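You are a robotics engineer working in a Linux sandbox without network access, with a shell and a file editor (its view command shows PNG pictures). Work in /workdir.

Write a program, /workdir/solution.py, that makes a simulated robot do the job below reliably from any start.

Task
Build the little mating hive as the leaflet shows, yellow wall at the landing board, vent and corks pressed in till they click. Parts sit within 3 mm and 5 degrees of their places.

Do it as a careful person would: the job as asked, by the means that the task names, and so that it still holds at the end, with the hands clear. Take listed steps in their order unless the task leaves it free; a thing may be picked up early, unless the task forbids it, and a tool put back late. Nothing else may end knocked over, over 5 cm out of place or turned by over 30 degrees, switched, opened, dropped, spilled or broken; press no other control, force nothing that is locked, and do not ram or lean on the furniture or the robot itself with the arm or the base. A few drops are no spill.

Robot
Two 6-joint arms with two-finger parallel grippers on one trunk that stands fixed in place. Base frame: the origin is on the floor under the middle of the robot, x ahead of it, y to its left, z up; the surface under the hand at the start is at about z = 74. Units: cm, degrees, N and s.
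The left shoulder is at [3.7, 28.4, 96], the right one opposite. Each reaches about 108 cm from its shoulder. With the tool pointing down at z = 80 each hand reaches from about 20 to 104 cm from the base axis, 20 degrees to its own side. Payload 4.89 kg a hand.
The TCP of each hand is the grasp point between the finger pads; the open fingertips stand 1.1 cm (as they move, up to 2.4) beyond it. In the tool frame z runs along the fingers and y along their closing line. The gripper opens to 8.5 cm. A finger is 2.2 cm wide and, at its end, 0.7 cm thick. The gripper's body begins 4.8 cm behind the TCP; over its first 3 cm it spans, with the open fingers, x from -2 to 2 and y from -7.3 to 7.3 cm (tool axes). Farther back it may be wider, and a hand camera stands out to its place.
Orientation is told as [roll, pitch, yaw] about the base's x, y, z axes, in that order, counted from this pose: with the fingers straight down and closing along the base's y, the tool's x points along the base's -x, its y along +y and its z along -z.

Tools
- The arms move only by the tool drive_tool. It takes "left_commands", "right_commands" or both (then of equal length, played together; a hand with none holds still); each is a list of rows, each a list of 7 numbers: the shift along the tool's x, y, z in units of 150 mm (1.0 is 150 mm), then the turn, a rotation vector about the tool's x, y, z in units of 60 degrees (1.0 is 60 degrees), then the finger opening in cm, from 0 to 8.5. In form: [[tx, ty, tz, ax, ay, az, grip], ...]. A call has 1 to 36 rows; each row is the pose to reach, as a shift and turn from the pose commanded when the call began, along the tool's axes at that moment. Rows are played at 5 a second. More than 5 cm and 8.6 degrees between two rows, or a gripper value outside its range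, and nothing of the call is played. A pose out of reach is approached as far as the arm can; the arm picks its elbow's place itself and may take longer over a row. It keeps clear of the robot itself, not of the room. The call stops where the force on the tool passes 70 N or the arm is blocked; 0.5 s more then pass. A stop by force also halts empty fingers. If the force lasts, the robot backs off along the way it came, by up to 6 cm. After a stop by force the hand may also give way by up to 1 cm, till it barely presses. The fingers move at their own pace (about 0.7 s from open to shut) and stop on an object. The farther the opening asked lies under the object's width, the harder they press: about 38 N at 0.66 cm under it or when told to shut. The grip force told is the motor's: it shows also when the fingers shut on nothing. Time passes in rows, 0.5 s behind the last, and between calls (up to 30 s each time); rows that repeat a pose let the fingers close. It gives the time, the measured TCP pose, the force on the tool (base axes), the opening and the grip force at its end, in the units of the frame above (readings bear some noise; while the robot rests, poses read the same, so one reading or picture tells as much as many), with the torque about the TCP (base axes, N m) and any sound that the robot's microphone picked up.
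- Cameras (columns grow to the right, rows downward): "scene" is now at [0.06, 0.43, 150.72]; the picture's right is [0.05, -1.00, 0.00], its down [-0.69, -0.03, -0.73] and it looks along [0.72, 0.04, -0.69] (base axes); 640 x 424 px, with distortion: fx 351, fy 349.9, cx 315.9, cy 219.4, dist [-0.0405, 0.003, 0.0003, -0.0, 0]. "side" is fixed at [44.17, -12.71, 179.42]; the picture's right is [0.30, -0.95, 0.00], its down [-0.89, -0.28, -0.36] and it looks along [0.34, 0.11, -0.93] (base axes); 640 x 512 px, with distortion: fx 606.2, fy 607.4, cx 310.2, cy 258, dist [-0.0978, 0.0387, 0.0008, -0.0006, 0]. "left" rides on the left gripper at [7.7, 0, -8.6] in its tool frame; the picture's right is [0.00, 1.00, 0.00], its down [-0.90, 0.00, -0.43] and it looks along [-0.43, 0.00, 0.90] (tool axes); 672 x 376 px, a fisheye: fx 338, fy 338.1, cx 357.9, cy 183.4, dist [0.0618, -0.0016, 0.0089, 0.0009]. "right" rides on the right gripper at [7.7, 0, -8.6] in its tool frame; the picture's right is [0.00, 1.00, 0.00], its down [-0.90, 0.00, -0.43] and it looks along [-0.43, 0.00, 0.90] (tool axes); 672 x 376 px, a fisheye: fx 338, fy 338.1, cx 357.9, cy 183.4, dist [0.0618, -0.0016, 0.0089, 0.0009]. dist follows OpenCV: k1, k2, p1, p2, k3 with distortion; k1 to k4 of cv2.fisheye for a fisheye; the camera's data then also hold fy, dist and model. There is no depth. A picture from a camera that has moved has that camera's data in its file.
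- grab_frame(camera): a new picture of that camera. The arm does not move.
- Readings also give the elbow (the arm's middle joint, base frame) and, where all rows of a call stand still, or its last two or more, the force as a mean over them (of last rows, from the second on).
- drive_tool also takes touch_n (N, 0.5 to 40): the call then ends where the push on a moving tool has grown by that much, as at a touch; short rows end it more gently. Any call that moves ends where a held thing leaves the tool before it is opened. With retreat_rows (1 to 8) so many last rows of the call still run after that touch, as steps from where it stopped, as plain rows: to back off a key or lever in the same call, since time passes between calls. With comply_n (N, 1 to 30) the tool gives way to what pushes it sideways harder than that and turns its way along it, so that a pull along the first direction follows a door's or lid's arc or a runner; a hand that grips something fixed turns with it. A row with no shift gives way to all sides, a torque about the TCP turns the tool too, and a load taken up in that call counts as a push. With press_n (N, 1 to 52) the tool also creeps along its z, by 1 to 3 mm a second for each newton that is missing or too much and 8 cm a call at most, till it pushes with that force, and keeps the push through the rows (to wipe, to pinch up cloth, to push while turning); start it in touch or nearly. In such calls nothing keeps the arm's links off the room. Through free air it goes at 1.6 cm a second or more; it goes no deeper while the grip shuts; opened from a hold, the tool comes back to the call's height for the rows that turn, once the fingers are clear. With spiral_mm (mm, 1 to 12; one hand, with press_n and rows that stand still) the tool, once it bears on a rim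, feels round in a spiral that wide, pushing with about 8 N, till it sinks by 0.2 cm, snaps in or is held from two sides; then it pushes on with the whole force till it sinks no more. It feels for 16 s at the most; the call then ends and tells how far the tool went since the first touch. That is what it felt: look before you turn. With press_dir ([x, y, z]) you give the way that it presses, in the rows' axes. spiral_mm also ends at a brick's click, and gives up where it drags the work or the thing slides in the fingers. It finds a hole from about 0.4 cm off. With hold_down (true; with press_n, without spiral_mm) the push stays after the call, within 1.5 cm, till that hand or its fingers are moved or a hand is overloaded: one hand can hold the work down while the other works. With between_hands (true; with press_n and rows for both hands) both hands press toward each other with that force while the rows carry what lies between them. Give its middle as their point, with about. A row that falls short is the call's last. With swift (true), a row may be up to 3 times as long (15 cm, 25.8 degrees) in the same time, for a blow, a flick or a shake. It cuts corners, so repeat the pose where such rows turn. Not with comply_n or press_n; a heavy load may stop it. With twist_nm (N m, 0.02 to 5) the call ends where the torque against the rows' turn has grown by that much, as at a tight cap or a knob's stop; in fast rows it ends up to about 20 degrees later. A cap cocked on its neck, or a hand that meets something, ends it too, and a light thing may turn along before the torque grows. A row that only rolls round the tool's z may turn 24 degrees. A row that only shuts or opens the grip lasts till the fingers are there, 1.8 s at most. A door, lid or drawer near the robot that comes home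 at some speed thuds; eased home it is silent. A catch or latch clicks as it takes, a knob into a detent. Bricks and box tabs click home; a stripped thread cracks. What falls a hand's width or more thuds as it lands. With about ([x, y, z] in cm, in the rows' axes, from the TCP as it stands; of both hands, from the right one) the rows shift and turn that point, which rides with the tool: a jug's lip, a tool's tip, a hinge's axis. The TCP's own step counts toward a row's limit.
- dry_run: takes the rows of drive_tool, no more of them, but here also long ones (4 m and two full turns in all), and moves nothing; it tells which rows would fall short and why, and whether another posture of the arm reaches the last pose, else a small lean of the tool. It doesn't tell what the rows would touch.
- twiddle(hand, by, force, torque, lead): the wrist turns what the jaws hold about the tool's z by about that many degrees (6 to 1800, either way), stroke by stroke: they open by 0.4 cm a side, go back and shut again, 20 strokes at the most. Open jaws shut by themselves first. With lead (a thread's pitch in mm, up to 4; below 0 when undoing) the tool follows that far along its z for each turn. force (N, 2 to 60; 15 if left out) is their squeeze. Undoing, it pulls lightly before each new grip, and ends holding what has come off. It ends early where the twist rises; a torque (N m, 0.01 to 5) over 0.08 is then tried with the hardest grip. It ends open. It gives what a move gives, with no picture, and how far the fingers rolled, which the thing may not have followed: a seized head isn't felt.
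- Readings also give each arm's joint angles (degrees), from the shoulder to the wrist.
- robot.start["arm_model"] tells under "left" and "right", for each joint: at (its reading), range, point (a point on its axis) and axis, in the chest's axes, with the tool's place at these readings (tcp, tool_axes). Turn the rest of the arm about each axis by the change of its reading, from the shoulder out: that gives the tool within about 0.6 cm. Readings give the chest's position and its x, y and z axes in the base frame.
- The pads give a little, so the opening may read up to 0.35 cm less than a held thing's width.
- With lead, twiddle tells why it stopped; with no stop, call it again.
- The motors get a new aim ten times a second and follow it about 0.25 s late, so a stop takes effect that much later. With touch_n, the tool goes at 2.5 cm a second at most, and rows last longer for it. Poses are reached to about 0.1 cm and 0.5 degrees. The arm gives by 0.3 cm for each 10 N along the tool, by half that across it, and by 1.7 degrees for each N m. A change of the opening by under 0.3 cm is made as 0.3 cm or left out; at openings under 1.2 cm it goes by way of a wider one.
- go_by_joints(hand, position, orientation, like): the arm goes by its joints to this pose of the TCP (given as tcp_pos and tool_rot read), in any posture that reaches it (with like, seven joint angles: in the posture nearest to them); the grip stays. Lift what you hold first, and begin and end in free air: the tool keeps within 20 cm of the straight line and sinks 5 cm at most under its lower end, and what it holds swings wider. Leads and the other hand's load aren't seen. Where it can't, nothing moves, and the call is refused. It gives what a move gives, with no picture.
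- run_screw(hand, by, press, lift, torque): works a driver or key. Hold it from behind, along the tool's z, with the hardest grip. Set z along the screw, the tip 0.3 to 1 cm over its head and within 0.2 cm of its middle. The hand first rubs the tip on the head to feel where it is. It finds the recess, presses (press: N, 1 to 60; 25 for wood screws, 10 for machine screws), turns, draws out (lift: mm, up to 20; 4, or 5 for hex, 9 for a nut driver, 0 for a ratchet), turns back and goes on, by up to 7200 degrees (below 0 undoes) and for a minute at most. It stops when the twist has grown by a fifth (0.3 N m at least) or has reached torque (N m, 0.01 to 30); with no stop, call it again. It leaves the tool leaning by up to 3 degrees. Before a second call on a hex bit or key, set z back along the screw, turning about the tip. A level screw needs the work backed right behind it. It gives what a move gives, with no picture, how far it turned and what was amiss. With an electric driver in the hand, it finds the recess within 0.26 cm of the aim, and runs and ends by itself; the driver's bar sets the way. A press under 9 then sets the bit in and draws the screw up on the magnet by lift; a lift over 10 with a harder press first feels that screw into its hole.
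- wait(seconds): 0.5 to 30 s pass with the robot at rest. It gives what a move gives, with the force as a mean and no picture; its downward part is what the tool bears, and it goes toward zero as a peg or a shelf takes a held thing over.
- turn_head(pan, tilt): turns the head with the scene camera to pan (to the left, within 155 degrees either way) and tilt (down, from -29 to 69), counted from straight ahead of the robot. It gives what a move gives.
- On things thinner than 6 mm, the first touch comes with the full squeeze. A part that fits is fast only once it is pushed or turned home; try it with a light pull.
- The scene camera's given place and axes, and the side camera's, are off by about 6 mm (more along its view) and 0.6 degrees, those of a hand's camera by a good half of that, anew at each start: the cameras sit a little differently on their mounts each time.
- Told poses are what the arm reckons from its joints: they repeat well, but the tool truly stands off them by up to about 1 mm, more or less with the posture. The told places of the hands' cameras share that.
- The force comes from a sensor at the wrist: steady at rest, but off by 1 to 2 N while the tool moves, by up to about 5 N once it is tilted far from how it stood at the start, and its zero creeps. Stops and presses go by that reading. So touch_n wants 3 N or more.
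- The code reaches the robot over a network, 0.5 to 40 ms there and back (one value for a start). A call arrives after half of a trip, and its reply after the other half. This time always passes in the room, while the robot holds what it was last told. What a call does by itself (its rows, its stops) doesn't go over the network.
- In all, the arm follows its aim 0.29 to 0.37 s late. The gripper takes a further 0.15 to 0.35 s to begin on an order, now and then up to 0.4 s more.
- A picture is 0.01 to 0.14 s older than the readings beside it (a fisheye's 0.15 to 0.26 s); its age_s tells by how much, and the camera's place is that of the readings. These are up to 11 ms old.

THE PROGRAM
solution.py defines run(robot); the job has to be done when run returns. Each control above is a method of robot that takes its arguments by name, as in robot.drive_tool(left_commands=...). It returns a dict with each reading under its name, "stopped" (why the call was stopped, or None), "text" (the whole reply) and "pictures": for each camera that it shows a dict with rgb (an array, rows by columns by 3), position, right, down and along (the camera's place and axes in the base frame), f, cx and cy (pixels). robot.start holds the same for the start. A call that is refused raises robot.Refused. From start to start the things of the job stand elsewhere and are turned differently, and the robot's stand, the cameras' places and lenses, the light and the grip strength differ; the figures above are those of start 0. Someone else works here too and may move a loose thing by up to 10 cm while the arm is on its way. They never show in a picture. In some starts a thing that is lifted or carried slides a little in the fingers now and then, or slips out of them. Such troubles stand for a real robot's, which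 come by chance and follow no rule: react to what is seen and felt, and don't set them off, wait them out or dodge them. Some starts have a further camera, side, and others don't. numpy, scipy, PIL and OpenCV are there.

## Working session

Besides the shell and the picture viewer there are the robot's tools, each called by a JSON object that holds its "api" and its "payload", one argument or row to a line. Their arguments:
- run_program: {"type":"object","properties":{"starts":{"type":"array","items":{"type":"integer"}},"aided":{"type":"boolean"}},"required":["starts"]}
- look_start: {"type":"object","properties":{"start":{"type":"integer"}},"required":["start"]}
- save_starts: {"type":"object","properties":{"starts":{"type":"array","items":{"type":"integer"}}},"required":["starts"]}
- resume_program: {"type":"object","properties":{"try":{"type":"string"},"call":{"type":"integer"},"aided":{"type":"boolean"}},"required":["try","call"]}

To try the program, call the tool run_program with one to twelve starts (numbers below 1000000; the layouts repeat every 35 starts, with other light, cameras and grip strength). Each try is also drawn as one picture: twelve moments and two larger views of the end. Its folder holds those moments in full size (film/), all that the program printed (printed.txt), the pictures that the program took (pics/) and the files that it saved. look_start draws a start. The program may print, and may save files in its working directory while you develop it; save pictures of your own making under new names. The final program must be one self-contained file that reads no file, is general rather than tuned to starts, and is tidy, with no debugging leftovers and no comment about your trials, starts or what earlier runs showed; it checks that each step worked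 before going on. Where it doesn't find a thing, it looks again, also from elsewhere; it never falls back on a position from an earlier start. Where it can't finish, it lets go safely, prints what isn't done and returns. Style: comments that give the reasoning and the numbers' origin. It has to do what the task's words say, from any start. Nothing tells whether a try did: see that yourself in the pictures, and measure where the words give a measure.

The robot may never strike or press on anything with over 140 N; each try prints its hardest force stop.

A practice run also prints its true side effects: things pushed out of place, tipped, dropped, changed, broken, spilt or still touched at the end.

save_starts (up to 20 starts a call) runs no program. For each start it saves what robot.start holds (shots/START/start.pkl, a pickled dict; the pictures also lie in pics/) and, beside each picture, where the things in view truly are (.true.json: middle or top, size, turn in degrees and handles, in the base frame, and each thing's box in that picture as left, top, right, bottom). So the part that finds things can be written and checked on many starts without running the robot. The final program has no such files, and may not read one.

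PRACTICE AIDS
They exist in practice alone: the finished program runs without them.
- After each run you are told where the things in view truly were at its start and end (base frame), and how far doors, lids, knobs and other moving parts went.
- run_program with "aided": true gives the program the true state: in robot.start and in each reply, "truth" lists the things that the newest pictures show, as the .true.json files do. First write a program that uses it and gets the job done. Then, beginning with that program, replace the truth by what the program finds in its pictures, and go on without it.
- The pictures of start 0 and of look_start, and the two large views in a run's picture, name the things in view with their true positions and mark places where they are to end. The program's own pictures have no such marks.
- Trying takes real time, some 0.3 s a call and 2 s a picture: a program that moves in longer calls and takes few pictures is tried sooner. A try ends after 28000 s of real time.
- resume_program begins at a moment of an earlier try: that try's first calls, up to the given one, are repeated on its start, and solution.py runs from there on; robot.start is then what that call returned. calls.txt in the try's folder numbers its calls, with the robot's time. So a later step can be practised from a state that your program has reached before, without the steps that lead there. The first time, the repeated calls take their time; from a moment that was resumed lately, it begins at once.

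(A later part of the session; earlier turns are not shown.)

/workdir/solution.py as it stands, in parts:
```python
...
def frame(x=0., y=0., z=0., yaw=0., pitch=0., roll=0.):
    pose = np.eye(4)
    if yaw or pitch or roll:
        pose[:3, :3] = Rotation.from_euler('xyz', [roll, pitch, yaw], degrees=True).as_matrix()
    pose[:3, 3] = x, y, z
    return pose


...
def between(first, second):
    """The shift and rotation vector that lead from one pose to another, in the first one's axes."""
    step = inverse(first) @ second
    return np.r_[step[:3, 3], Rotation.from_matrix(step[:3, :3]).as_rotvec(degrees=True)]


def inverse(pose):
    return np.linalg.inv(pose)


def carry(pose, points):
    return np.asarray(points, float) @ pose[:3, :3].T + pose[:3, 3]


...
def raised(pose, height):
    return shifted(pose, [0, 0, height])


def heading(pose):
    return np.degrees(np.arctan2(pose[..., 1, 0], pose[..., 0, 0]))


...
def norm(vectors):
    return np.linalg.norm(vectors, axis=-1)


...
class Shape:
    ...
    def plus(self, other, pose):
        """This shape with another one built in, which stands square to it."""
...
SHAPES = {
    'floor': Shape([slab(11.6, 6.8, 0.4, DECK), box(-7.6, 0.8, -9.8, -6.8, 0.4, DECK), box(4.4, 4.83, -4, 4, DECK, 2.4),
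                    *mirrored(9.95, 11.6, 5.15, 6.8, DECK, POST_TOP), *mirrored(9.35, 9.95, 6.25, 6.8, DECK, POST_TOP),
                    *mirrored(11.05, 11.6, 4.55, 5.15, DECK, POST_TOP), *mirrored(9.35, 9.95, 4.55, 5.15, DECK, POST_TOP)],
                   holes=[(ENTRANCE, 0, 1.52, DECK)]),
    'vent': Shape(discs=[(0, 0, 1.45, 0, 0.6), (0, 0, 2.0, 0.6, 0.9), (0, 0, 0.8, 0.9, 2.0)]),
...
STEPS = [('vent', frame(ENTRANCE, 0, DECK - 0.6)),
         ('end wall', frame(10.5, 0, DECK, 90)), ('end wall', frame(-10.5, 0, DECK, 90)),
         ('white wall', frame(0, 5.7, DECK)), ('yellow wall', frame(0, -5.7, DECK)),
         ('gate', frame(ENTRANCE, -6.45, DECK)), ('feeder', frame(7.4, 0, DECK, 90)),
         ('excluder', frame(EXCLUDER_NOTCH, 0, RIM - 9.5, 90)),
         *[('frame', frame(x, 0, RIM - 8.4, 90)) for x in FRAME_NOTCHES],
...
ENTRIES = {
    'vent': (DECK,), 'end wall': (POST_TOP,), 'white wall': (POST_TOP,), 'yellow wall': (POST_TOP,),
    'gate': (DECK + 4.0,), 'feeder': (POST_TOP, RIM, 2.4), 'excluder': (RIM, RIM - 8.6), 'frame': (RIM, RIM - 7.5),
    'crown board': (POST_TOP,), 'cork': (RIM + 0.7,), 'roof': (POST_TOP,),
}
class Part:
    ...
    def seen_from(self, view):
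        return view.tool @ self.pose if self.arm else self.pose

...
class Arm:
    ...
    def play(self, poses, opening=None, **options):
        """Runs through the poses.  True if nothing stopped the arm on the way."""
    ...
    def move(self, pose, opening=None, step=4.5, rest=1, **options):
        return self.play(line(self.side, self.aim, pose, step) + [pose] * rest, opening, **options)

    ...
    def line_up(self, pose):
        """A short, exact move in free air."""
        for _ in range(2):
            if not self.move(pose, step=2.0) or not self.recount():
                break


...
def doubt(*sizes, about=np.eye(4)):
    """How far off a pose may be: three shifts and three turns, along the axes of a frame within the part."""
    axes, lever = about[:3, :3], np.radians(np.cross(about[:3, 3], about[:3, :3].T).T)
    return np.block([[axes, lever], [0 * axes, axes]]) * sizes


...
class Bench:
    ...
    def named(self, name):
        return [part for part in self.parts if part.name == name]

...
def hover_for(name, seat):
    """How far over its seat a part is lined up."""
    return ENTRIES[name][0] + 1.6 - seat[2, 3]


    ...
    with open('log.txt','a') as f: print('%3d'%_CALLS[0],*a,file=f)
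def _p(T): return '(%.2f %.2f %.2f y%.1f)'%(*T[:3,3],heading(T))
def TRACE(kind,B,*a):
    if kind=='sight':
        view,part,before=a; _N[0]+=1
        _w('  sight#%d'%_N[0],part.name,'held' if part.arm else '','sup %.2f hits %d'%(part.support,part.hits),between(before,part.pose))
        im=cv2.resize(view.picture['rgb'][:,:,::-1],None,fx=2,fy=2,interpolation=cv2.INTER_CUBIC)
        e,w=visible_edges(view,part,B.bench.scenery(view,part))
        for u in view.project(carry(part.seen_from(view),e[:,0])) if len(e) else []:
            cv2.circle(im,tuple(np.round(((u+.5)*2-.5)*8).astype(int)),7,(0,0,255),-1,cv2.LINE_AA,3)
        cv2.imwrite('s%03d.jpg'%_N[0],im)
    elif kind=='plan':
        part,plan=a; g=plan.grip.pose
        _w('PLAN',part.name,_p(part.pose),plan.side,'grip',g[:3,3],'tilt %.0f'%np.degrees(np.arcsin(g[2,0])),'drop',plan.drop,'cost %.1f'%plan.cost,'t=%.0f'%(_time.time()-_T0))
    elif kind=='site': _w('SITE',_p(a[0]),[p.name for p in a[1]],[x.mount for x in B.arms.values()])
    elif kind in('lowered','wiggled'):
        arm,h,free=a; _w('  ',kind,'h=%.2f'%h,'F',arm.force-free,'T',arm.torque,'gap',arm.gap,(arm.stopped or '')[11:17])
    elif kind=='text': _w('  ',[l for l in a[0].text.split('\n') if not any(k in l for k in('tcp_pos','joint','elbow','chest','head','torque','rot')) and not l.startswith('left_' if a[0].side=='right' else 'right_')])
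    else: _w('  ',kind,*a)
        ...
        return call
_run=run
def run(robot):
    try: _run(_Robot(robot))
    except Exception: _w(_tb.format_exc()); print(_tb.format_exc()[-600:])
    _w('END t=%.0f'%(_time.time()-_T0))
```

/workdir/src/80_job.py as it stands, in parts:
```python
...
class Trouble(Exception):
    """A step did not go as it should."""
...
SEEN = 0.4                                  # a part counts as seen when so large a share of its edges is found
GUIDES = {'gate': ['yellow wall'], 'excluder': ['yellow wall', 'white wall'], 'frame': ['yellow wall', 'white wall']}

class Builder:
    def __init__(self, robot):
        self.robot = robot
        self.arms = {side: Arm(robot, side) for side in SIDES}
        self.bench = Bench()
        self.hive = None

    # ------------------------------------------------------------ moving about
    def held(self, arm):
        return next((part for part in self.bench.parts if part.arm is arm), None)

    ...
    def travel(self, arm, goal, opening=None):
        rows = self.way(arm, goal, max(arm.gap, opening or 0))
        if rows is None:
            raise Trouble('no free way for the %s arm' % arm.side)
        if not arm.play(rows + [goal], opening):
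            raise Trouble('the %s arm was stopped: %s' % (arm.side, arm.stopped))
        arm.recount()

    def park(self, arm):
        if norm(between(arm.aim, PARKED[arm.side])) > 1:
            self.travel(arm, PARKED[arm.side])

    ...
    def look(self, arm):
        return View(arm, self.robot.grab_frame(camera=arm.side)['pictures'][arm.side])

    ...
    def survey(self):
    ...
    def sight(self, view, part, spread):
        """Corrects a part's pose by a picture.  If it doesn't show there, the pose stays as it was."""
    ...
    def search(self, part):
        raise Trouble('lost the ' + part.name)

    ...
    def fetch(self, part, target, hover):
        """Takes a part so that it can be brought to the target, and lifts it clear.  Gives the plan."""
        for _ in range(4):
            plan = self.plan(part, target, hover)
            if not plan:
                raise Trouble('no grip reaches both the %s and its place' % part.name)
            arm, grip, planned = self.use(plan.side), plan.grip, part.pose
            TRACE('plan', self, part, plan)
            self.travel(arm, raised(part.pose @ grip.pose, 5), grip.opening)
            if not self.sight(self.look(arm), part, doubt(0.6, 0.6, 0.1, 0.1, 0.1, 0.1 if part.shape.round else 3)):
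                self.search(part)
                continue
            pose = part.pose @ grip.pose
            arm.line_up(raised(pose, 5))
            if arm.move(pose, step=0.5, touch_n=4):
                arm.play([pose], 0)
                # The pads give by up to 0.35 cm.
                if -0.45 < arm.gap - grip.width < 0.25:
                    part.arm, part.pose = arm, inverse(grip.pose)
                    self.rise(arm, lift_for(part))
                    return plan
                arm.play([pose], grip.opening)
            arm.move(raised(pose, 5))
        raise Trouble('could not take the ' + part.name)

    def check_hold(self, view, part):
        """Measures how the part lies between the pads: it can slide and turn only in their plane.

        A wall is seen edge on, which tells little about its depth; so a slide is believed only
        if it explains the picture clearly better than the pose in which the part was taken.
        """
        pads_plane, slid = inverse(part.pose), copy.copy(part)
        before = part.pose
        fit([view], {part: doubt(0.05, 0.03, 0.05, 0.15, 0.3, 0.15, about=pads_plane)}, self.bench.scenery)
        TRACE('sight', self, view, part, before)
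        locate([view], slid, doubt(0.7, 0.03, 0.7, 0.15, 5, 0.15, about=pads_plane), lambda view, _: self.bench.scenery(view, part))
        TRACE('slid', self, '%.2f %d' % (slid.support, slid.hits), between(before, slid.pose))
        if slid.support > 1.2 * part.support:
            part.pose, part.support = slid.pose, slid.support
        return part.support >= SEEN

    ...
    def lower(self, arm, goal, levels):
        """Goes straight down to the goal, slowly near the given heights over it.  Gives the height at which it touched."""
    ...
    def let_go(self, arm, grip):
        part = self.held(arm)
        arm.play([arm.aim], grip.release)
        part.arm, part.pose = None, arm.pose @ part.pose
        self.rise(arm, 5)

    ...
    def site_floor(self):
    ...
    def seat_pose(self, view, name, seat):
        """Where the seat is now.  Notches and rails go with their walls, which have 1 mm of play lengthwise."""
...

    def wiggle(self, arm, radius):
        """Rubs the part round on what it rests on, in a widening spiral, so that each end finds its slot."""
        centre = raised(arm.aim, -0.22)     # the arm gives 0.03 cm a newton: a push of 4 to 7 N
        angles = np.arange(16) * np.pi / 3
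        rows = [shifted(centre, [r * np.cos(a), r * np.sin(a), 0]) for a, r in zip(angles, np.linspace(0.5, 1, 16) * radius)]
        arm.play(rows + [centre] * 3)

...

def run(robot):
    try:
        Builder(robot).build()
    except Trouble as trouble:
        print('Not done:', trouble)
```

```bash
cd /workdir; tail -45 runs/011_start33/log.txt; ls runs/011_start3 | head -50; cat dev/lib.py; cat dev/mont.py
```

```text
 62 PLAN end wall (90.54 -9.93 74.32 y180.0) right grip [ 0.63 -0.    9.03] tilt -15 drop 0 cost 0.9 t=152
 64   sight#14 end wall  sup 0.64 hits 62 [ 0.11 -0.06  0.16  0.   -0.   -0.01]
 70   sight#15 end wall held sup 0.70 hits 72 [ 0.05  0.04  0.03 -0.06 -0.06  0.01]
 70    slid 0.69 81 [ 0.07  0.04  0.16 -0.06  0.35  0.01]
 70   sight#16 floor  sup 0.76 hits 467 [ 0.   -0.03 -0.1   0.   -0.03  0.1 ]
 72    lowered h=12.31 F [-0.4 -0.1  0.5] T [ 0.02  0.   -0.01] gap 0.99 row 10
 73    wiggled h=12.19 F [-2.43  0.67  3.3 ] T [ 0.1  -0.02  0.  ] gap 0.99 
 74    lowered h=5.64 F [-0.2  0.6 -0.8] T [ 0.09 -0.1  -0.04] gap 0.99 row 19
 75    wiggled h=5.40 F [-0.34  0.14 -0.19] T [ 0.11 -0.1   0.01] gap 0.99 
 76    lowered h=0.21 F [-0.7  0.5  0.9] T [ 0.08 -0.13 -0.02] gap 0.99 row 16
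 79   sight#17 floor  sup 0.68 hits 521 [-0.03  0.26  0.07  0.06  0.09  0.12]
 79   sight#18 end wall  sup 0.75 hits 50 [-0.33 -0.03  0.26  0.05 -0.25 -0.06]
 79 PLAN white wall (84.17 -1.10 74.36 y-179.9) right grip [3.5  0.   8.83] tilt 0 drop 0 cost 1.4 t=187
 82   sight#19 white wall  sup 0.52 hits 68 [-0.09 -0.09  0.03  0.    0.01 -0.15]
 90   sight#20 white wall held sup 0.49 hits 43 [ 0.03  0.05  0.06 -0.    0.13 -0.09]
 90    slid 0.62 57 [-0.53  0.07  0.3  -0.    3.41 -0.15]
 90   sight#21 floor  sup 0.75 hits 307 [-0.1  -0.05 -0.01 -0.08  0.03 -0.12]
 93    lowered h=11.89 F [0.  0.7 1.7] T [-0.06 -0.05  0.01] gap 0.99 row 13
 94    wiggled h=11.84 F [0.62 0.06 4.31] T [-0.27 -0.05  0.01] gap 0.99 
 95    lowered h=11.82 F [0.5 0.  1.6] T [-0.08  0.    0.  ] gap 0.99 row 2 
 96    wiggled h=11.79 F [-0.13  2.1   6.39] T [-0.19  0.04 -0.04] gap 0.99 
 97    lowered h=11.73 F [ 0.3 -0.1  1.1] T [-0.1  -0.03 -0.01] gap 0.99 row 3 
 98    wiggled h=11.73 F [-1.19  2.28  5.57] T [-0.31  0.11 -0.12] gap 0.99 
 99    lowered h=11.60 F [ 0.5  0.2 -0.1] T [-0.05  0.02 -0.01] gap 0.99 row 2 
101   sight#22 white wall held sup 0.49 hits 45 [-0.01  0.   -0.06 -0.   -0.1  -0.01]
101    slid 0.66 60 [ 0.51  0.   -0.07  0.   -3.81 -0.06]
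101   sight#23 floor  sup 0.76 hits 301 [ 0.02 -0.   -0.03 -0.06  0.01 -0.03]
103    lowered h=12.17 F [ 0.  -0.7  2.1] T [-0.11  0.    0.  ] gap 0.99 row 12
104    wiggled h=12.13 F [ 0.07 -0.89  3.86] T [-0.24 -0.05  0.  ] gap 0.99 
105    lowered h=12.15 F [ 0.3 -1.   2.4] T [-0.22  0.    0.01] gap 0.99 row 3 
106    wiggled h=11.99 F [0.21 2.47 2.45] T [ 0.09 -0.01  0.01] gap 0.99 
107    lowered h=11.98 F [0.2 1.9 1.8] T [0.08 0.01 0.01] gap 0.99 row 3 
108    wiggled h=11.77 F [ 0.89 -0.19  0.38] T [ 0.01 -0.06 -0.05] gap 0.99 
109    lowered h=6.38 F [-0.2  0.1 -0.2] T [ 0.06 -0.02 -0.01] gap 0.99 row 14
111   sight#24 white wall held sup 0.65 hits 55 [ 0.03 -0.05  0.01  0.01  0.01  0.12]
111    slid 0.63 53 [-0.18 -0.05 -0.05  0.    1.26  0.12]
111   sight#25 floor  sup 0.75 hits 302 [ 0.26  0.02 -0.02 -0.05  0.01 -0.32]
114    lowered h=12.14 F [ 0.6 -0.1  1.1] T [ 0.03  0.   -0.02] gap 0.99 row 12
115    wiggled h=12.00 F [0.45 2.58 3.46] T [-0.01 -0.06 -0.08] gap 0.99 
116    lowered h=12.01 F [-0.2  2.3  2.3] T [-0.01 -0.12 -0.05] gap 0.99 row 4 
117    wiggled h=11.75 F [0.15 1.36 0.68] T [ 0.13  0.02 -0.08] gap 0.99 
118    lowered h=4.17 F [0.3 0.4 0.2] T [ 0.   -0.04 -0.03] gap 0.99 row 19
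119    wiggled h=4.09 F [-0.26  1.86  0.56] T [ 0.15  0.06 -0.06] gap 0.99 
120    lowered h=2.54 F [ 0.7  0.1 -1.7] T [ 0.14  0.06 -0.02] gap 0.99 row 6 
121 END t=316
calls.txt
film
film.png
log.txt
pics
printed.txt
replies.txt
s001.jpg
s002.jpg
s003.jpg
s004.jpg
s005.jpg
s006.jpg
s007.jpg
s008.jpg
s009.jpg
s010.jpg
s011.jpg
s012.jpg
s013.jpg
s014.jpg
s015.jpg
s016.jpg
s017.jpg
s018.jpg
s019.jpg
s020.jpg
s021.jpg
s022.jpg
s023.jpg
s024.jpg
s025.jpg
s026.jpg
s027.jpg
s028.jpg
solution.py
import sys,glob,json,pickle,time
sys.path.insert(0,'/workdir/dev')
for _f in sorted(glob.glob('/workdir/src/*.py')): exec(compile(open(_f).read(),_f,'exec'),globals())
from mont import mont
np.set_printoptions(suppress=True,linewidth=200,precision=2)
class FakeArm:
    def __init__(s,side): s.side=side; s.mount=np.zeros(6)
def survey_views(run):
    log=pickle.load(open(f'/workdir/runs/{run}/log.pkl','rb')); fs=sorted(glob.glob(f'/workdir/runs/{run}/pics/*.png')); fs=[f for f in fs if '/000_' not in f]
    arms={s:FakeArm(s) for s in('left','right')}; V=[]
    for (side,p,pose,gap,truth),f in zip(log,fs):
        a=arms[side]; a.pose=pose; a.gap=gap; p['rgb']=cv2.imread(f)[:,:,::-1].copy(); V.append(View(a,p))
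    return V,arms
NAMES={'hive floor':('floor',0),'yellow front wall':('yellow wall',0),'white long wall':('white wall',0),'end wall':('end wall',90),'comb frame':('frame',90),'queen excluder':('excluder',90),'feeder tub':('feeder',90),'entrance gate':('gate',0),'crown board':('crown board',0),'hive roof':('roof',0),'vent insert':('vent',0),'cork stopper':('cork',0)}
def truth_parts(things):
    o=[]
    for t in things:
        n,dy=NAMES[t['name']]; T=frame(t['centre'][0],t['centre'][1],t['foot_top_z'][0],t['yaw']+dy)
        if n=='floor': T=T@frame(0,1.5,0)
        if n=='yellow wall': T=T@frame(0,.4,0)
        o.append(Part(n,T))
    return o
LAY=pickle.load(open('/workdir/tmp/lay.pkl','rb'))
def overlay(view,parts,z=2,scenery=None,extra=(),crop=False,col=(0,0,255)):
    im=cv2.resize(view.picture['rgb'][:,:,::-1],None,fx=z,fy=z,interpolation=cv2.INTER_CUBIC); U=[]
    for p in parts:
        e,w=visible_edges(view,p,scenery(view,p) if scenery else view.hand())
        for u in view.project(carry(p.seen_from(view),e[:,0])) if len(e) else []:
            cv2.circle(im,tuple(np.round(((u+.5)*z-.5)*8).astype(int)),6,col,-1,cv2.LINE_AA,3); U.append(u)
    for T,bx in extra:
        for u in view.project(carry(T,Shape(bx).edges[:,0])): cv2.circle(im,tuple(np.round(((u+.5)*z-.5)*8).astype(int).clip(-99999,99999)),5,(0,255,0),-1,cv2.LINE_AA,3)
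    if crop and U:
        U=np.array(U); a=np.maximum((U.min(0)-15)*z,0).astype(int); b=((U.max(0)+15)*z).astype(int); im=im[a[1]:b[1],a[0]:b[0]]
    return im
LOG=[]
def bench_for(s):
    import os
    if os.path.exists(f'/workdir/tmp/bench{s}.pkl'): return pickle.load(open(f'/workdir/tmp/bench{s}.pkl','rb'))
    B=Bench(); B.parts=truth_parts(LAY[s]); g=B.named('gate')[0].pose[:2,3]-[65.2,-9]
    for p in B.parts:
        if p.name in RACKS: B.racks[p]=solids(p.pose,RACKS[p.name])
    c=np.stack(np.meshgrid(*(np.arange(a,b,CELL) for a,b in zip(*AREA))),-1)
    B.margins=np.clip(np.minimum(c[...,0]-56.9-g[0],54+g[1]-c[...,1]),0,None)
    B.foreign=solids(np.eye(4),[box(100+g[0],112,-1+g[1],35+g[1],74,102),box(99+g[0],112,-70+g[1],-35+g[1],74,102)])
    rng=np.random.default_rng(s)
    while 1:
        p=Part('cork',frame(rng.uniform(61,72)+g[0],rng.uniform(-20,35)+g[1],74))
        if clearance(p.solids(),B.standing(),5)>4: B.parts.append(p); return B
import sys,cv2,numpy as np
def mont(fs,out='tmp/a.png',cols=2,sc=1.4,flip=True):
    ims=[]
    for f in fs:
        i=cv2.imread(f) if isinstance(f,str) else f
        if flip: i=i[::-1,::-1]
        i=cv2.resize(np.ascontiguousarray(i),None,fx=sc,fy=sc,interpolation=cv2.INTER_CUBIC if sc>1 else cv2.INTER_AREA)
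        if isinstance(f,str): cv2.putText(i,f.split('/')[-1],(5,16),0,.5,(0,255,255),1)
        ims.append(i)
    H=max(i.shape[0] for i in ims);W=max(i.shape[1] for i in ims)
    ims=[np.pad(i,((0,H-i.shape[0]),(0,W-i.shape[1]),(0,0))) for i in ims]
    while len(ims)%cols: ims.append(ims[0]*0)
    cv2.imwrite(out,np.vstack([np.hstack(ims[i:i+cols]) for i in range(0,len(ims),cols)]))
if __name__=='__main__': mont(sys.argv[4:],sys.argv[1],int(sys.argv[2]),float(sys.argv[3]))
```

```bash
cd /workdir; ./py dev/mont.py tmp/a.png 2 0.7 runs/011_start3/s022.jpg runs/011_start3/s023.jpg runs/011_start3/s024.jpg runs/011_start3/s025.jpg; cat py
```

```text
#!/bin/bash
cd /workdir; PYTHONPATH=/workdir/dev:$PYTHONPATH PYTHONDONTWRITEBYTECODE=1 OMP_NUM_THREADS=1 OPENBLAS_NUM_THREADS=1 exec python3 "$@"
```

View /workdir/tmp/a.png

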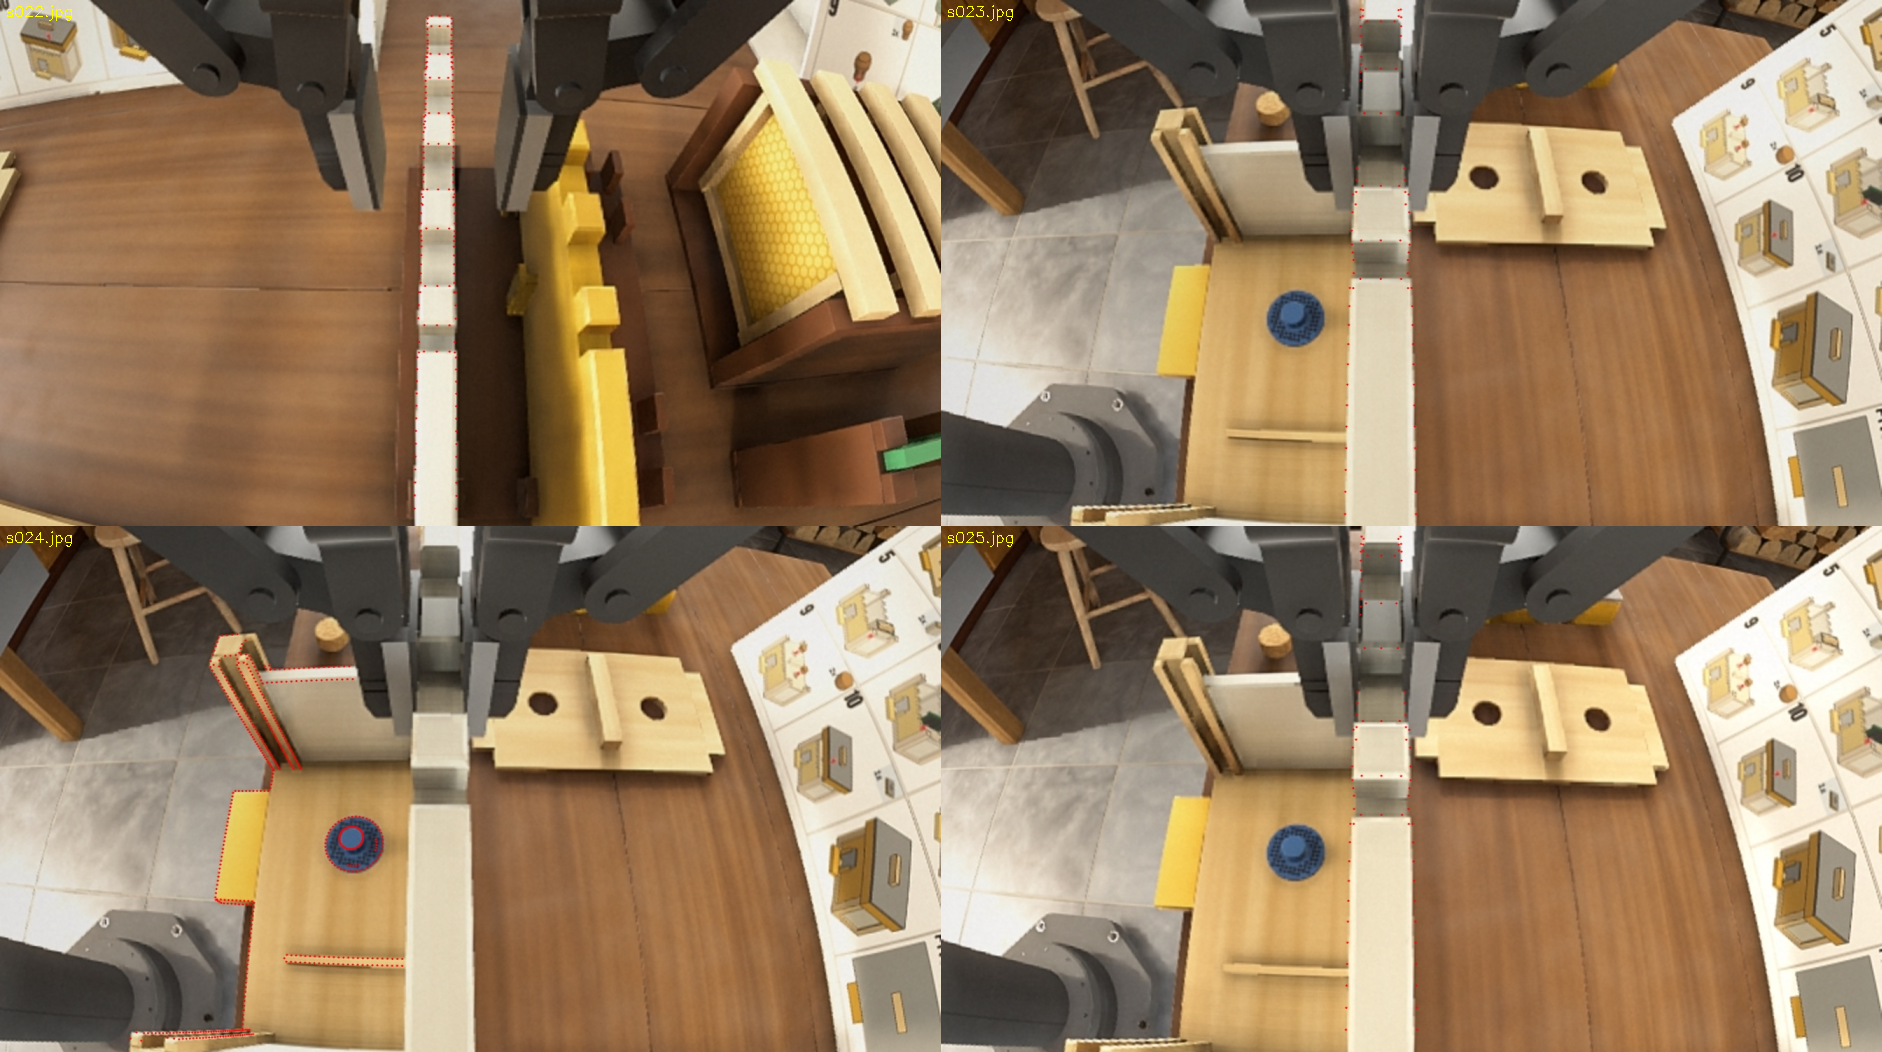

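```bash
cd /workdir; sed -n '96,131p' runs/011_start3/replies.txt | python3 -c "
import sys,re
for l in sys.stdin:
    n=l.split(' time_s')[0][:70]
    g=lambda k:(re.search(k+r': (\[[^\]]*\]|[\d.]+)',l) or [0,''])[1]
    print(n,g('right_tcp_pos'),g('right_tool_rot'),g('right_contact_force'),g('right_wrist_torque'))
"; sed -n 104p runs/011_start3/replies.txt; cat runs/011_start3/printed.txt
```

```text
96 drive_tool {'right_commands': 2} [84.16, -11.13, 88.16] [-0.2, 0.2, 0.1] [0.0, -0.5, 0.5] [0.05, 0.01, 0.0]
97 drive_tool {'right_commands': 2} [84.27, -11.06, 88.37] [0.4, 0.2, -0.4] [-0.1, 0.2, 0.0] [-0.02, 0.0, -0.02]
98 drive_tool {'right_commands': 12, 'touch_n': 4} [84.25, -11.05, 83.35] [0.4, 0.2, -0.4] [0.2, 0.2, 1.0] [-0.04, 0.04, 0.01]
99 drive_tool {'right_commands': 1} [84.24, -11.07, 83.36] [0.2, 0.3, -0.3] [-0.7, -0.7, 1.7] [-0.16, -0.08, 0.09]
100 drive_tool {'right_commands': 4} [84.23, -11.06, 86.61] [0.3, 0.1, -0.3] [0.0, -0.2, -1.1] [0.01, 0.0, -0.02]
101 drive_tool {'right_commands': 18} [72.1, 10.93, 98.23] [0.2, -0.2, 89.1] [0.5, -0.3, -0.7] [0.04, 0.08, -0.01]
102 grab_frame {'camera': 'right'} taken
    
103 drive_tool {'right_commands': 2} [71.84, 11.13, 98.06] [-0.2, -1.2, 89.6] [0.2, -0.6, -0.7] [0.08, 0.04, -0.01]
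104 drive_tool {'right_commands': 36, 'touch_n': 3} [71.87, 11.16, 96.34] [-0.2, -1.6, 89.6] [0.2, -0.5, 0.2] [0.05, 0.03, 0.01]
105 drive_tool {'right_commands': 19} [71.89, 11.19, 96.31] [-0.2, -1.7, 89.7] [0.9, -0.5, 2.5] [0.36, 0.08, -0.03]
106 drive_tool {'right_commands': 35, 'touch_n': 3} [71.93, 11.19, 96.19] [-0.2, -1.4, 89.7] [0.3, 0.0, -0.5] [-0.02, 0.04, -0.02]
107 drive_tool {'right_commands': 19} [71.83, 11.22, 96.08] [-0.2, -1.8, 89.7] [-0.5, 0.4, 1.9] [0.35, 0.08, 0.04]
108 drive_tool {'right_commands': 34, 'touch_n': 3} [71.84, 11.18, 95.97] [-0.3, -1.3, 89.7] [-0.3, -0.7, -1.0] [0.08, -0.03, -0.02]
109 drive_tool {'right_commands': 19} [71.84, 11.13, 95.87] [-0.2, -1.5, 89.8] [-0.1, -0.2, -0.3] [0.05, 0.05, 0.01]
110 drive_tool {'right_commands': 35, 'touch_n': 3} [71.84, 11.13, 95.85] [-0.3, -1.3, 89.8] [0.1, -0.6, -0.8] [0.06, 0.02, 0.0]
111 drive_tool {'right_commands': 3} [71.88, 11.15, 98.08] [-0.3, -1.4, 89.8] [-0.4, -0.7, -0.4] [0.09, -0.06, -0.02]
112 grab_frame {'camera': 'right'} taken
    
113 drive_tool {'right_commands': 2} [71.85, 11.36, 98.03] [-0.3, -0.9, 89.2] [-0.6, -0.3, -0.8] [0.01, -0.09, -0.01]
114 drive_tool {'right_commands': 36, 'touch_n': 3} [71.89, 11.38, 96.37] [-0.3, -1.1, 89.3] [0.1, -0.4, 1.4] [0.16, 0.07, 0.01]
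115 drive_tool {'right_commands': 19} [71.9, 11.32, 96.29] [-0.2, -1.4, 89.5] [-0.5, -1.2, 4.1] [0.29, -0.04, 0.0]
116 drive_tool {'right_commands': 35, 'touch_n': 3} [71.93, 11.34, 96.22] [-0.2, -1.1, 89.5] [-0.2, -0.2, -0.6] [0.0, -0.03, -0.02]
117 drive_tool {'right_commands': 19} [71.88, 11.29, 96.06] [-0.2, -1.2, 89.5] [-0.3, -0.5, -0.1] [0.07, -0.02, 0.0]
118 drive_tool {'right_commands': 34, 'touch_n': 3} [71.89, 11.29, 96.04] [-0.2, -1.1, 89.5] [-0.1, 0.4, -1.2] [-0.07, 0.0, 0.0]
119 drive_tool {'right_commands': 19} [71.87, 11.34, 95.9] [-0.2, -1.3, 89.6] [-1.0, -0.8, 0.9] [0.07, -0.04, 0.03]
120 drive_tool {'right_commands': 35, 'touch_n': 3} [71.87, 11.31, 95.87] [-0.2, -1.2, 89.6] [-0.7, -0.3, -0.5] [0.06, -0.06, 0.0]
121 drive_tool {'right_commands': 3} [71.86, 11.31, 98.05] [-0.2, -1.2, 89.6] [0.1, -0.5, -1.3] [0.05, 0.03, -0.01]
122 grab_frame {'camera': 'right'} taken
    
123 drive_tool {'right_commands': 3} [71.88, 11.38, 98.52] [-0.1, 4.8, 89.6] [-0.2, 0.2, -0.8] [-0.05, -0.02, -0.01]
124 drive_tool {'right_commands': 36, 'touch_n': 3} [71.91, 11.41, 96.76] [-0.1, 4.5, 89.6] [-0.3, -0.6, 0.7] [0.14, 0.02, 0.0]
125 drive_tool {'right_commands': 19} [71.93, 11.43, 96.71] [-0.1, 4.3, 89.6] [0.0, -0.6, 2.8] [0.23, 0.01, 0.0]
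126 drive_tool {'right_commands': 35, 'touch_n': 3} [71.98, 11.38, 96.68] [-0.1, 4.5, 89.6] [-0.4, -0.3, -0.7] [0.03, -0.03, -0.02]
127 drive_tool {'right_commands': 19} [71.89, 11.39, 96.4] [-0.1, 4.5, 89.6] [0.1, 0.0, -0.7] [-0.02, 0.03, -0.02]
128 drive_tool {'right_commands': 34, 'touch_n': 3} [71.9, 11.42, 96.35] [-0.1, 4.3, 89.6] [-0.2, -0.2, 0.2] [0.16, -0.03, -0.02]
129 drive_tool {'right_commands': 19} [71.84, 11.45, 96.25] [0.0, 4.3, 89.8] [-0.8, -0.1, 2.3] [0.28, 0.05, 0.05]
130 drive_tool {'right_commands': 34, 'touch_n': 3} [71.92, 11.48, 96.15] [0.0, 4.6, 89.9] [-0.1, -0.6, -1.0] [0.07, 0.01, -0.01]
131 drive_tool {'right_commands': 3} [71.85, 11.44, 98.54] [-0.1, 4.8, 89.6] [0.0, 0.2, -0.8] [-0.03, 0.01, -0.03]
104 drive_tool {'right_commands': 36, 'touch_n': 3} time_s: 245.2 | left_tcp_pos: [38.02, 53.99, 108.01] | left_tool_rot: [0.1, -0.2, 0.0] | left_contact_force: [-0.1, -0.8, 0.1] | left_wrist_torque: [0.13, -0.03, -0.01] | left_finger_gap: 4.41 | left_grasp_force: 0.1 | left_joint angles: [-43.7, -24.7, 0.0, 118.3, 93.8, 89.9, -43.7] | left_elbow: [-6.39, 29.18, 134.6] | right_tcp_pos: [71.87, 11.16, 96.34] | right_tool_rot: [-0.2, -1.6, 89.6] | right_contact_force: [0.2, -0.5, 0.2] | right_wrist_torque: [0.05, 0.03, 0.01] | right_finger_gap: 0.99 | right_grasp_force: 38.0 | right_joint angles: [29.4, 52.9, 0.0, 39.1, 92.9, 88.7, -60.2] | right_elbow: [35.21, -24.8, 121.71] | right joints allow a turn about the tool's z of: [230.0, -110.0] | chest position: [0.01, 0.01, 95.99] | chest axes: [[1.0, 0.0, 0.0], [0.0, 1.0, 0.0], [0.0, 0.0, 1.0]] | head pan, tilt: [2.9, 42.0] | stopped in row 12 (right hand): the force on the tool changed by as much as was asked; the commanded pose now lies on the row's line, as far along as the tool got
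Not done: the white wall does not go in
```

```bash
cd /workdir; cat dev/build.py; tail -3 runs/011_start3/calls.txt; ls runs/011_start3/pics | head -50 | tr '\n' ' '; cat start0/pics/000_scene.json; python3 - <<'E'
import json,glob
f=sorted(glob.glob('/workdir/shots/3/pics/*.true.json'))[0]; print(open(f).read()[:700])
E
```

```text
"""dev: concatenates src/*.py (and optionally a dev tail) into solution.py"""
import sys,glob
def source(*tails,skip=()):
    return ''.join(open(f).read() for f in sorted(glob.glob('/workdir/src/*.py')) if not any(k in f for k in skip))+''.join('\n\n'+open(t).read() for t in tails)
if __name__=='__main__':
    s=source(*sys.argv[1:]); compile(s,'solution.py','exec'); open('/workdir/solution.py','w').write(s); print(len(s.splitlines()),'lines')
129 306.6 s drive_tool
130 307.7 s drive_tool
131 309.0 s drive_tool
000_left.json 000_left.png 000_right.json 000_right.png 000_scene.json 000_scene.png 000_side.json 000_side.png 004_left.json 004_left.png 006_left.json 006_left.png 009_left.json 009_left.png 011_left.json 011_left.png 015_right.json 015_right.png 018_right.json 018_right.png 020_right.json 020_right.png 023_right.json 023_right.png 026_right.json 026_right.png 034_right.json 034_right.png 040_right.json 040_right.png 045_left.json 045_left.png 052_left.json 052_left.png 059_left.json 059_left.png 063_right.json 063_right.png 071_right.json 071_right.png 079_right.json 079_right.png 081_right.json 081_right.png 088_right.json 088_right.png 097_right.json 097_right.png 099_right.json 099_right.png {"position": [0.06, 0.43, 150.72], "right": [0.0496, -0.9988, 0.0], "down": [-0.6878, -0.0342, -0.7251], "along": [0.7242, 0.036, -0.6887], "f": 351.0, "cx": 315.9, "cy": 219.4, "fy": 349.9, "dist": [-0.0405, 0.003, 0.0003, -0.0, 0], "model":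 "radial", "age_s": 0.089}{"time_s": 0.0, "things": [{"name": "hive floor", "centre": [86.3, 3.8, 80.9], "size": [23.2, 16.6, 13.8], "yaw": -96.0, "tilt": 0, "foot_top_z": [74.0, 87.8], "box": [159, 250, 353, 397]}, {"name": "yellow front wall", "centre": [84.2, -15.3, 79.3], "size": [19.7, 1.8, 9.6], "yaw": 180.0, "tilt": 0, "foot_top_z": [74.5, 84.1], "box": [88, 224, 149, 329]}, {"name": "white long wall", "centre": [84.2, -11.1, 79.3], "size": [19.7, 1.0, 9.6], "yaw": -180.0, "tilt": 0, "foot_top_z": [74.5, 84.1], "box": [115, 226, 183, 324]}, {"name": "end wall", "centre": [77.8, -19.9, 79.3], "size": [1.0, 10.1, 9.6], "yaw": -90.0, "tilt": 0, "foot_top_z": [74.5, 84.1], "box": [61, 214, 122, 316]}, {"name": "en
```

```bash
cd /workdir; df -h /workdir | tail -1; cat > dev/trace.py <<'E'
import time as _time, pickle as _pickle, traceback as _tb, io as _io
np.set_printoptions(suppress=True,linewidth=200,precision=2)
LOG=[]; _N=[0]; _T0=_time.time(); _CALLS=[0]; _TRUTH=[None]
def _w(*a):
    with open('log.txt','a') as f: print('%3d'%_CALLS[0],*a,file=f)
def _p(T): return '(%.2f %.2f %.2f y%.1f)'%(*T[:3,3],heading(T))
_CL=('Builder','Arm','Bench','Part','Shape','View','Grip','Plan')
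class _P(_pickle.Pickler):
    def persistent_id(s,o):
        if isinstance(o,type) and o.__name__ in _CL: return ('class',o.__name__)
        if isinstance(o,_Robot): return ('robot',)
        if isinstance(o,Shape):
            for k,v in SHAPES.items():
                if v is o: return ('shape',k)
        if isinstance(o,np.ndarray) and o.ndim==3 and o.shape[0]>300 and o.shape[2]==3 and o.shape[1]>300:
            return ('png',cv2.imencode('.png',o)[1].tobytes()) if o.dtype==np.uint8 else ('none',)
def _load(f,robot=None):
    class U(_pickle.Unpickler):
        def persistent_load(s,p):
            return {'class':lambda:globals()[p[1]],'robot':lambda:robot,'shape':lambda:SHAPES[p[1]],'none':lambda:None,
                    'png':lambda:cv2.imdecode(np.frombuffer(p[1],np.uint8),1)}[p[0]]()
    return U(open(f,'rb')).load()
def _dump(o,f):
    with open(f,'wb') as h: _P(h).dump(o)
_NAMES={'floor':'hive floor','yellow wall':'yellow front wall','white wall':'white long wall','end wall':'end wall','frame':'comb frame','excluder':'queen excluder','feeder':'feeder tub','gate':'entrance gate','crown board':'crown board','roof':'hive roof','vent':'vent insert','cork':'cork stopper'}
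def _truth(name,T):
    th=_TRUTH[0]
    if not th: return ''
    th=th['things'] if isinstance(th,dict) else th
    sh=SHAPES[name]; c=carry(T,(sh.low+sh.high)/2)
    if name=='floor': c=carry(T,[0,-1.5,6.9])
    ts=[t for t in th if t.get('name')==_NAMES[name]]
    if not ts: return 'no truth'
    t=min(ts,key=lambda t:norm(np.array(t['centre'])-c))
    return 'TRUE-est %s yaw %.1f tilt %s (est %.1f) z %s'%(T[:3,:3].T@(np.array(t['centre'])-c),(t['yaw']-heading(T)+45)%90-45,t.get('tilt'),np.degrees(np.arccos(min(1,T[2,2]))),t['foot_top_z'])
def TRACE(kind,B,*a):
    if kind=='sight':
        view,part,before=a; _N[0]+=1
        _w('  sight#%d'%_CALLS[0],part.name,'held' if part.arm else '','sup %.2f hits %d'%(part.support,part.hits),between(before,part.pose),_truth(part.name,part.seen_from(view)))
        _dump((B,view,part,before),'v%03d_%s.pkl'%(_CALLS[0],part.name.replace(' ','_')))
    elif kind=='step': _dump(B,'ck%03d.pkl'%_CALLS[0]); _w('STEP',*a,'t=%.0f'%(_time.time()-_T0))
    elif kind=='plan':
        part,plan=a; g=plan.grip.pose
        _w('PLAN',part.name,_p(part.pose),plan.side,'grip',g[:3,3],'tilt %.0f'%np.degrees(np.arcsin(g[2,0])),'drop',plan.drop,'cost %.1f'%plan.cost)
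    elif kind=='site': _w('SITE',_p(a[0]),[p.name for p in a[1]],[x.mount for x in B.arms.values()])
    elif kind=='text': _w('  ',[l for l in a[0].text.split('\n') if not any(k in l for k in('tcp_pos','joint','elbow','chest','head','torque','rot')) and not l.startswith('left_' if a[0].side=='right' else 'right_')])
    else: _w('  ',kind,*[round(float(x),2) if isinstance(x,(float,np.floating)) else x for x in a])
class _Robot:
    def __init__(s,r): s.r=r; s.start=r.start; s.Refused=r.Refused
    def __getattr__(s,k):
        def call(**kw):
            _CALLS[0]+=1; out=getattr(s.r,k)(**kw)
            if out.get('truth'): _TRUTH[0]=out['truth']
            with open('replies.txt','a') as f: print(_CALLS[0],k,{a:(len(b) if 'commands' in a else b) for a,b in kw.items()},out['text'].replace('\n',' | '),file=f)
            snd=[l for l in out['text'].split('\n') if any(w in l.lower() for w in('sound','click','thud','heard'))]
            if snd: _w('   SOUND',[x[:160] for x in snd])
            if out.get('stopped') and 'changed by' not in str(out['stopped']): _w('   STOP',out['stopped'])
            return out
        return call
_run=run; _Builder=Builder
def run(robot):
    global Builder
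    robot=_Robot(robot)
    if RESUME:
        B=_load(RESUME,robot); _CALLS[0]=int(RESUME[-7:-4]) if RESUME[-8]=='k' else int(RESUME[-8:-4])
        _Builder.__new__=lambda cls,*a: B if a and a[0] is robot else object.__new__(cls)
        _Builder.__init__=lambda s,r: None
    try: _run(robot)
    except Exception: _w(_tb.format_exc()); print(_tb.format_exc()[-600:])
    _w('END t=%.0f'%(_time.time()-_T0))
E
cat > dev/build.py <<'E'
"""dev: concatenates src/*.py (and optionally dev tails; a .pkl argument is a checkpoint to resume) into solution.py"""
import sys,glob,os
def source(*args):
    ck=[os.path.abspath(a) for a in args if a.endswith('.pkl')]; tails=[a for a in args if a.endswith('.py')]
    s=''.join(open(f).read() for f in sorted(glob.glob('/workdir/src/*.py')))
    if tails: return s+'\n\nRESUME=%r\n'%(ck[0] if ck else None)+''.join('\n\n'+open(t).read() for t in tails)
    return ''.join(l for l in s.splitlines(True) if not l.strip().startswith(('TRACE(','LOG.append(')))
if __name__=='__main__':
    s=source(*sys.argv[1:]); compile(s,'solution.py','exec'); open('/workdir/solution.py','w').write(s); print(len(s.splitlines()),'lines')
E
cat >> dev/lib.py <<'E'
_t=open('/workdir/dev/trace.py').read(); exec(_t[:_t.index('_run=run')],globals())
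def TRACE(*a): pass
def loadv(f):
    B,view,part,before=_load(f); view.image=cv2.GaussianBlur(view.picture['rgb'].astype(np.float32),(0,0),0.6); return B,view,part,before
E
python3 - <<'E'
import re
p='/workdir/src/80_job.py'; s=open(p).read()
a=s.index("    def wiggle(self"); b=s.index("def run(robot)")
new='''    def feel_in(self, arm, seat, levels, end):
        """Lowers the held part into its seat, to so far over it.  True if it got there.

        The slots have no lead-in and half a millimetre of play, and a long part turns between the pads
        under 3 N at its end.  So near the given levels it goes down in small steps and reads the force at rest.
        Where it bears, the torque tells on which end; that end is slid to and fro across its slot
        and drawn off the slot's far side, until the push is gone.
        """
        part = self.held(arm)
        half, inward = part.shape.high[0], -1 if part.name == 'roof' else 1
        height = (arm.aim @ part.pose)[2, 3] - seat[2, 3]
        along, across, tries, wary = 0.0, np.zeros(2), np.zeros(2, int), 0

        def pose(level):
            nudge = frame(along, across.mean(), level, np.degrees((across[1] - across[0]) / (2 * half)))
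            return seat @ nudge @ inverse(part.pose)

        def load():
            arm.play([pose(height)] * 6)
            return np.r_[seat[:3, :3].T @ arm.force, seat[:3, :3].T @ arm.torque * 100]

        free = load()
        while height > end:
            guided = all(level - height > 2.5 for level in levels if level > height) and height < levels[0]
            clear_to = max([level + 0.4 for level in levels if level - 0.5 < height] + [end])
            if height - clear_to > 0.2 and wary <= 0:
                clear_to = clear_to if guided or height > levels[0] else max(clear_to, height - 2.2)
                if arm.move(pose(clear_to), step=0.4, touch_n=10 if guided else 3):
                    height = clear_to
                else:
                    height, wary = (arm.pose @ part.pose)[2, 3] - seat[2, 3], 4
                TRACE('moved', self, height, wary)
                continue
            height, wary = height - 0.15, wary - 1
            while (felt := load() - free)[2] > max(1.6, 14 / half):
                lever = ((pose(height) @ part.pose)[2, 3] - arm.pose[2, 3]) * felt[0]
                spot = (lever - felt[4]) / felt[2] / half
                TRACE('bears', self, height, felt, spot, along, across)
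                if height < end + SEATED:
                    return True
                ends = np.array([spot < 0.3, spot > -0.3])
                if tries[ends].max() >= len(PROBES):
                    return False
                across[ends] += PROBES[tries[ends].max()]
                tries[ends] = tries[ends].max() + 1
                along = np.clip(along + inward * 0.05 * (int(ends[0]) - int(ends[1])), -0.45, 0.45)
                wary = 4
            TRACE('free', self, height, felt)
        return True

    def build_in(self, part, seat):
        name, hover = part.name, hover_for(part.name, seat)
        standoff = frame(y=-0.7) if name == 'gate' else np.eye(4)
        plan = self.fetch(part, self.hive.pose @ standoff @ seat, hover)
        arm = self.arms[plan.side]
        levels = [entry - seat[2, 3] for entry in ENTRIES[name]] + [0]
        self.travel(arm, raised(self.hive.pose @ standoff @ seat @ plan.turn, hover) @ inverse(part.pose))
        for attempt in range(3):
            view = self.look(arm)
            self.check_hold(view, part)
            self.sight(view, self.hive, doubt(0.4, 0.4, 0.08, 0.1, 0.1, 1.5))
            place = self.seat_pose(view, name, seat) @ plan.turn
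            goal = place @ inverse(part.pose)
            arm.line_up(raised(goal, hover))
            if name in ('vent', 'cork'):
                height = self.lower(arm, goal, levels)
                TRACE('lowered', self, height)
                down = arm.aim[:3, :3].T @ [0, 0, -1]
                arm.play([arm.aim] * 12, press_n=50, press_dir=down.tolist())
                TRACE('text', self, arm)
                TRACE('pressed', self, arm.pose[2, 3] - goal[2, 3])
                break
            if self.feel_in(arm, place, levels, plan.drop or -0.6):
                break
            arm.move(raised(arm.aim, hover + goal[2, 3] - arm.aim[2, 3]), step=1.0, rest=2)
        else:
            raise Trouble('the %s does not go in' % name)
        self.let_go(arm, plan.grip)
        self.bench.parts.remove(part)
        self.hive.shape = self.hive.shape.plus(part.shape, seat)
        view = self.look(arm)
        self.sight(view, self.hive, doubt(0.4, 0.4, 0.08, 0.1, 0.1, 1.5))
        part.pose = self.hive.pose @ seat
        self.sight(view, part, doubt(0.3, 0.3, 0.3, 1, 1, 1))

    def build(self):
        if not self.hive:
            self.survey()
            self.site_floor()
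        for name, seat in STEPS[self.built:]:
            TRACE('step', self, self.built, name)
            parts = self.bench.named(name)
            target = self.hive.pose @ seat
            self.build_in(min(parts, key=lambda part: norm(part.pose[:3, 3] - target[:3, 3])), seat)
            self.built += 1
        for arm in self.arms.values():
            self.park(arm)


'''
s=s[:a]+new+s[b:]
s=s.replace("        self.hive = None\n","        self.hive, self.built = None, 0\n")
s=s.replace("GUIDES = {","SEATED = 1.1\nPROBES = 0.1 * np.diff([0, 1, -1, -2, 0, 2, 3, 1, -1, -3, -1, 1, 0])\nGUIDES = {")
s=s.replace("""                    part.arm, part.pose = arm, inverse(grip.pose)
""","""                    part.arm, part.pose = arm, inverse(grip.pose)
                    self.check_hold(self.look(arm), part)
""")
s=s.replace("if slid.support > 1.2 * part.support:","if slid.support > 1.5 * part.support:")
open(p,'w').write(s)
E
./py dev/build.py dev/trace.py
```

```text
/dev/vda        252G  1.9G   80G   3% /
1492 lines
```

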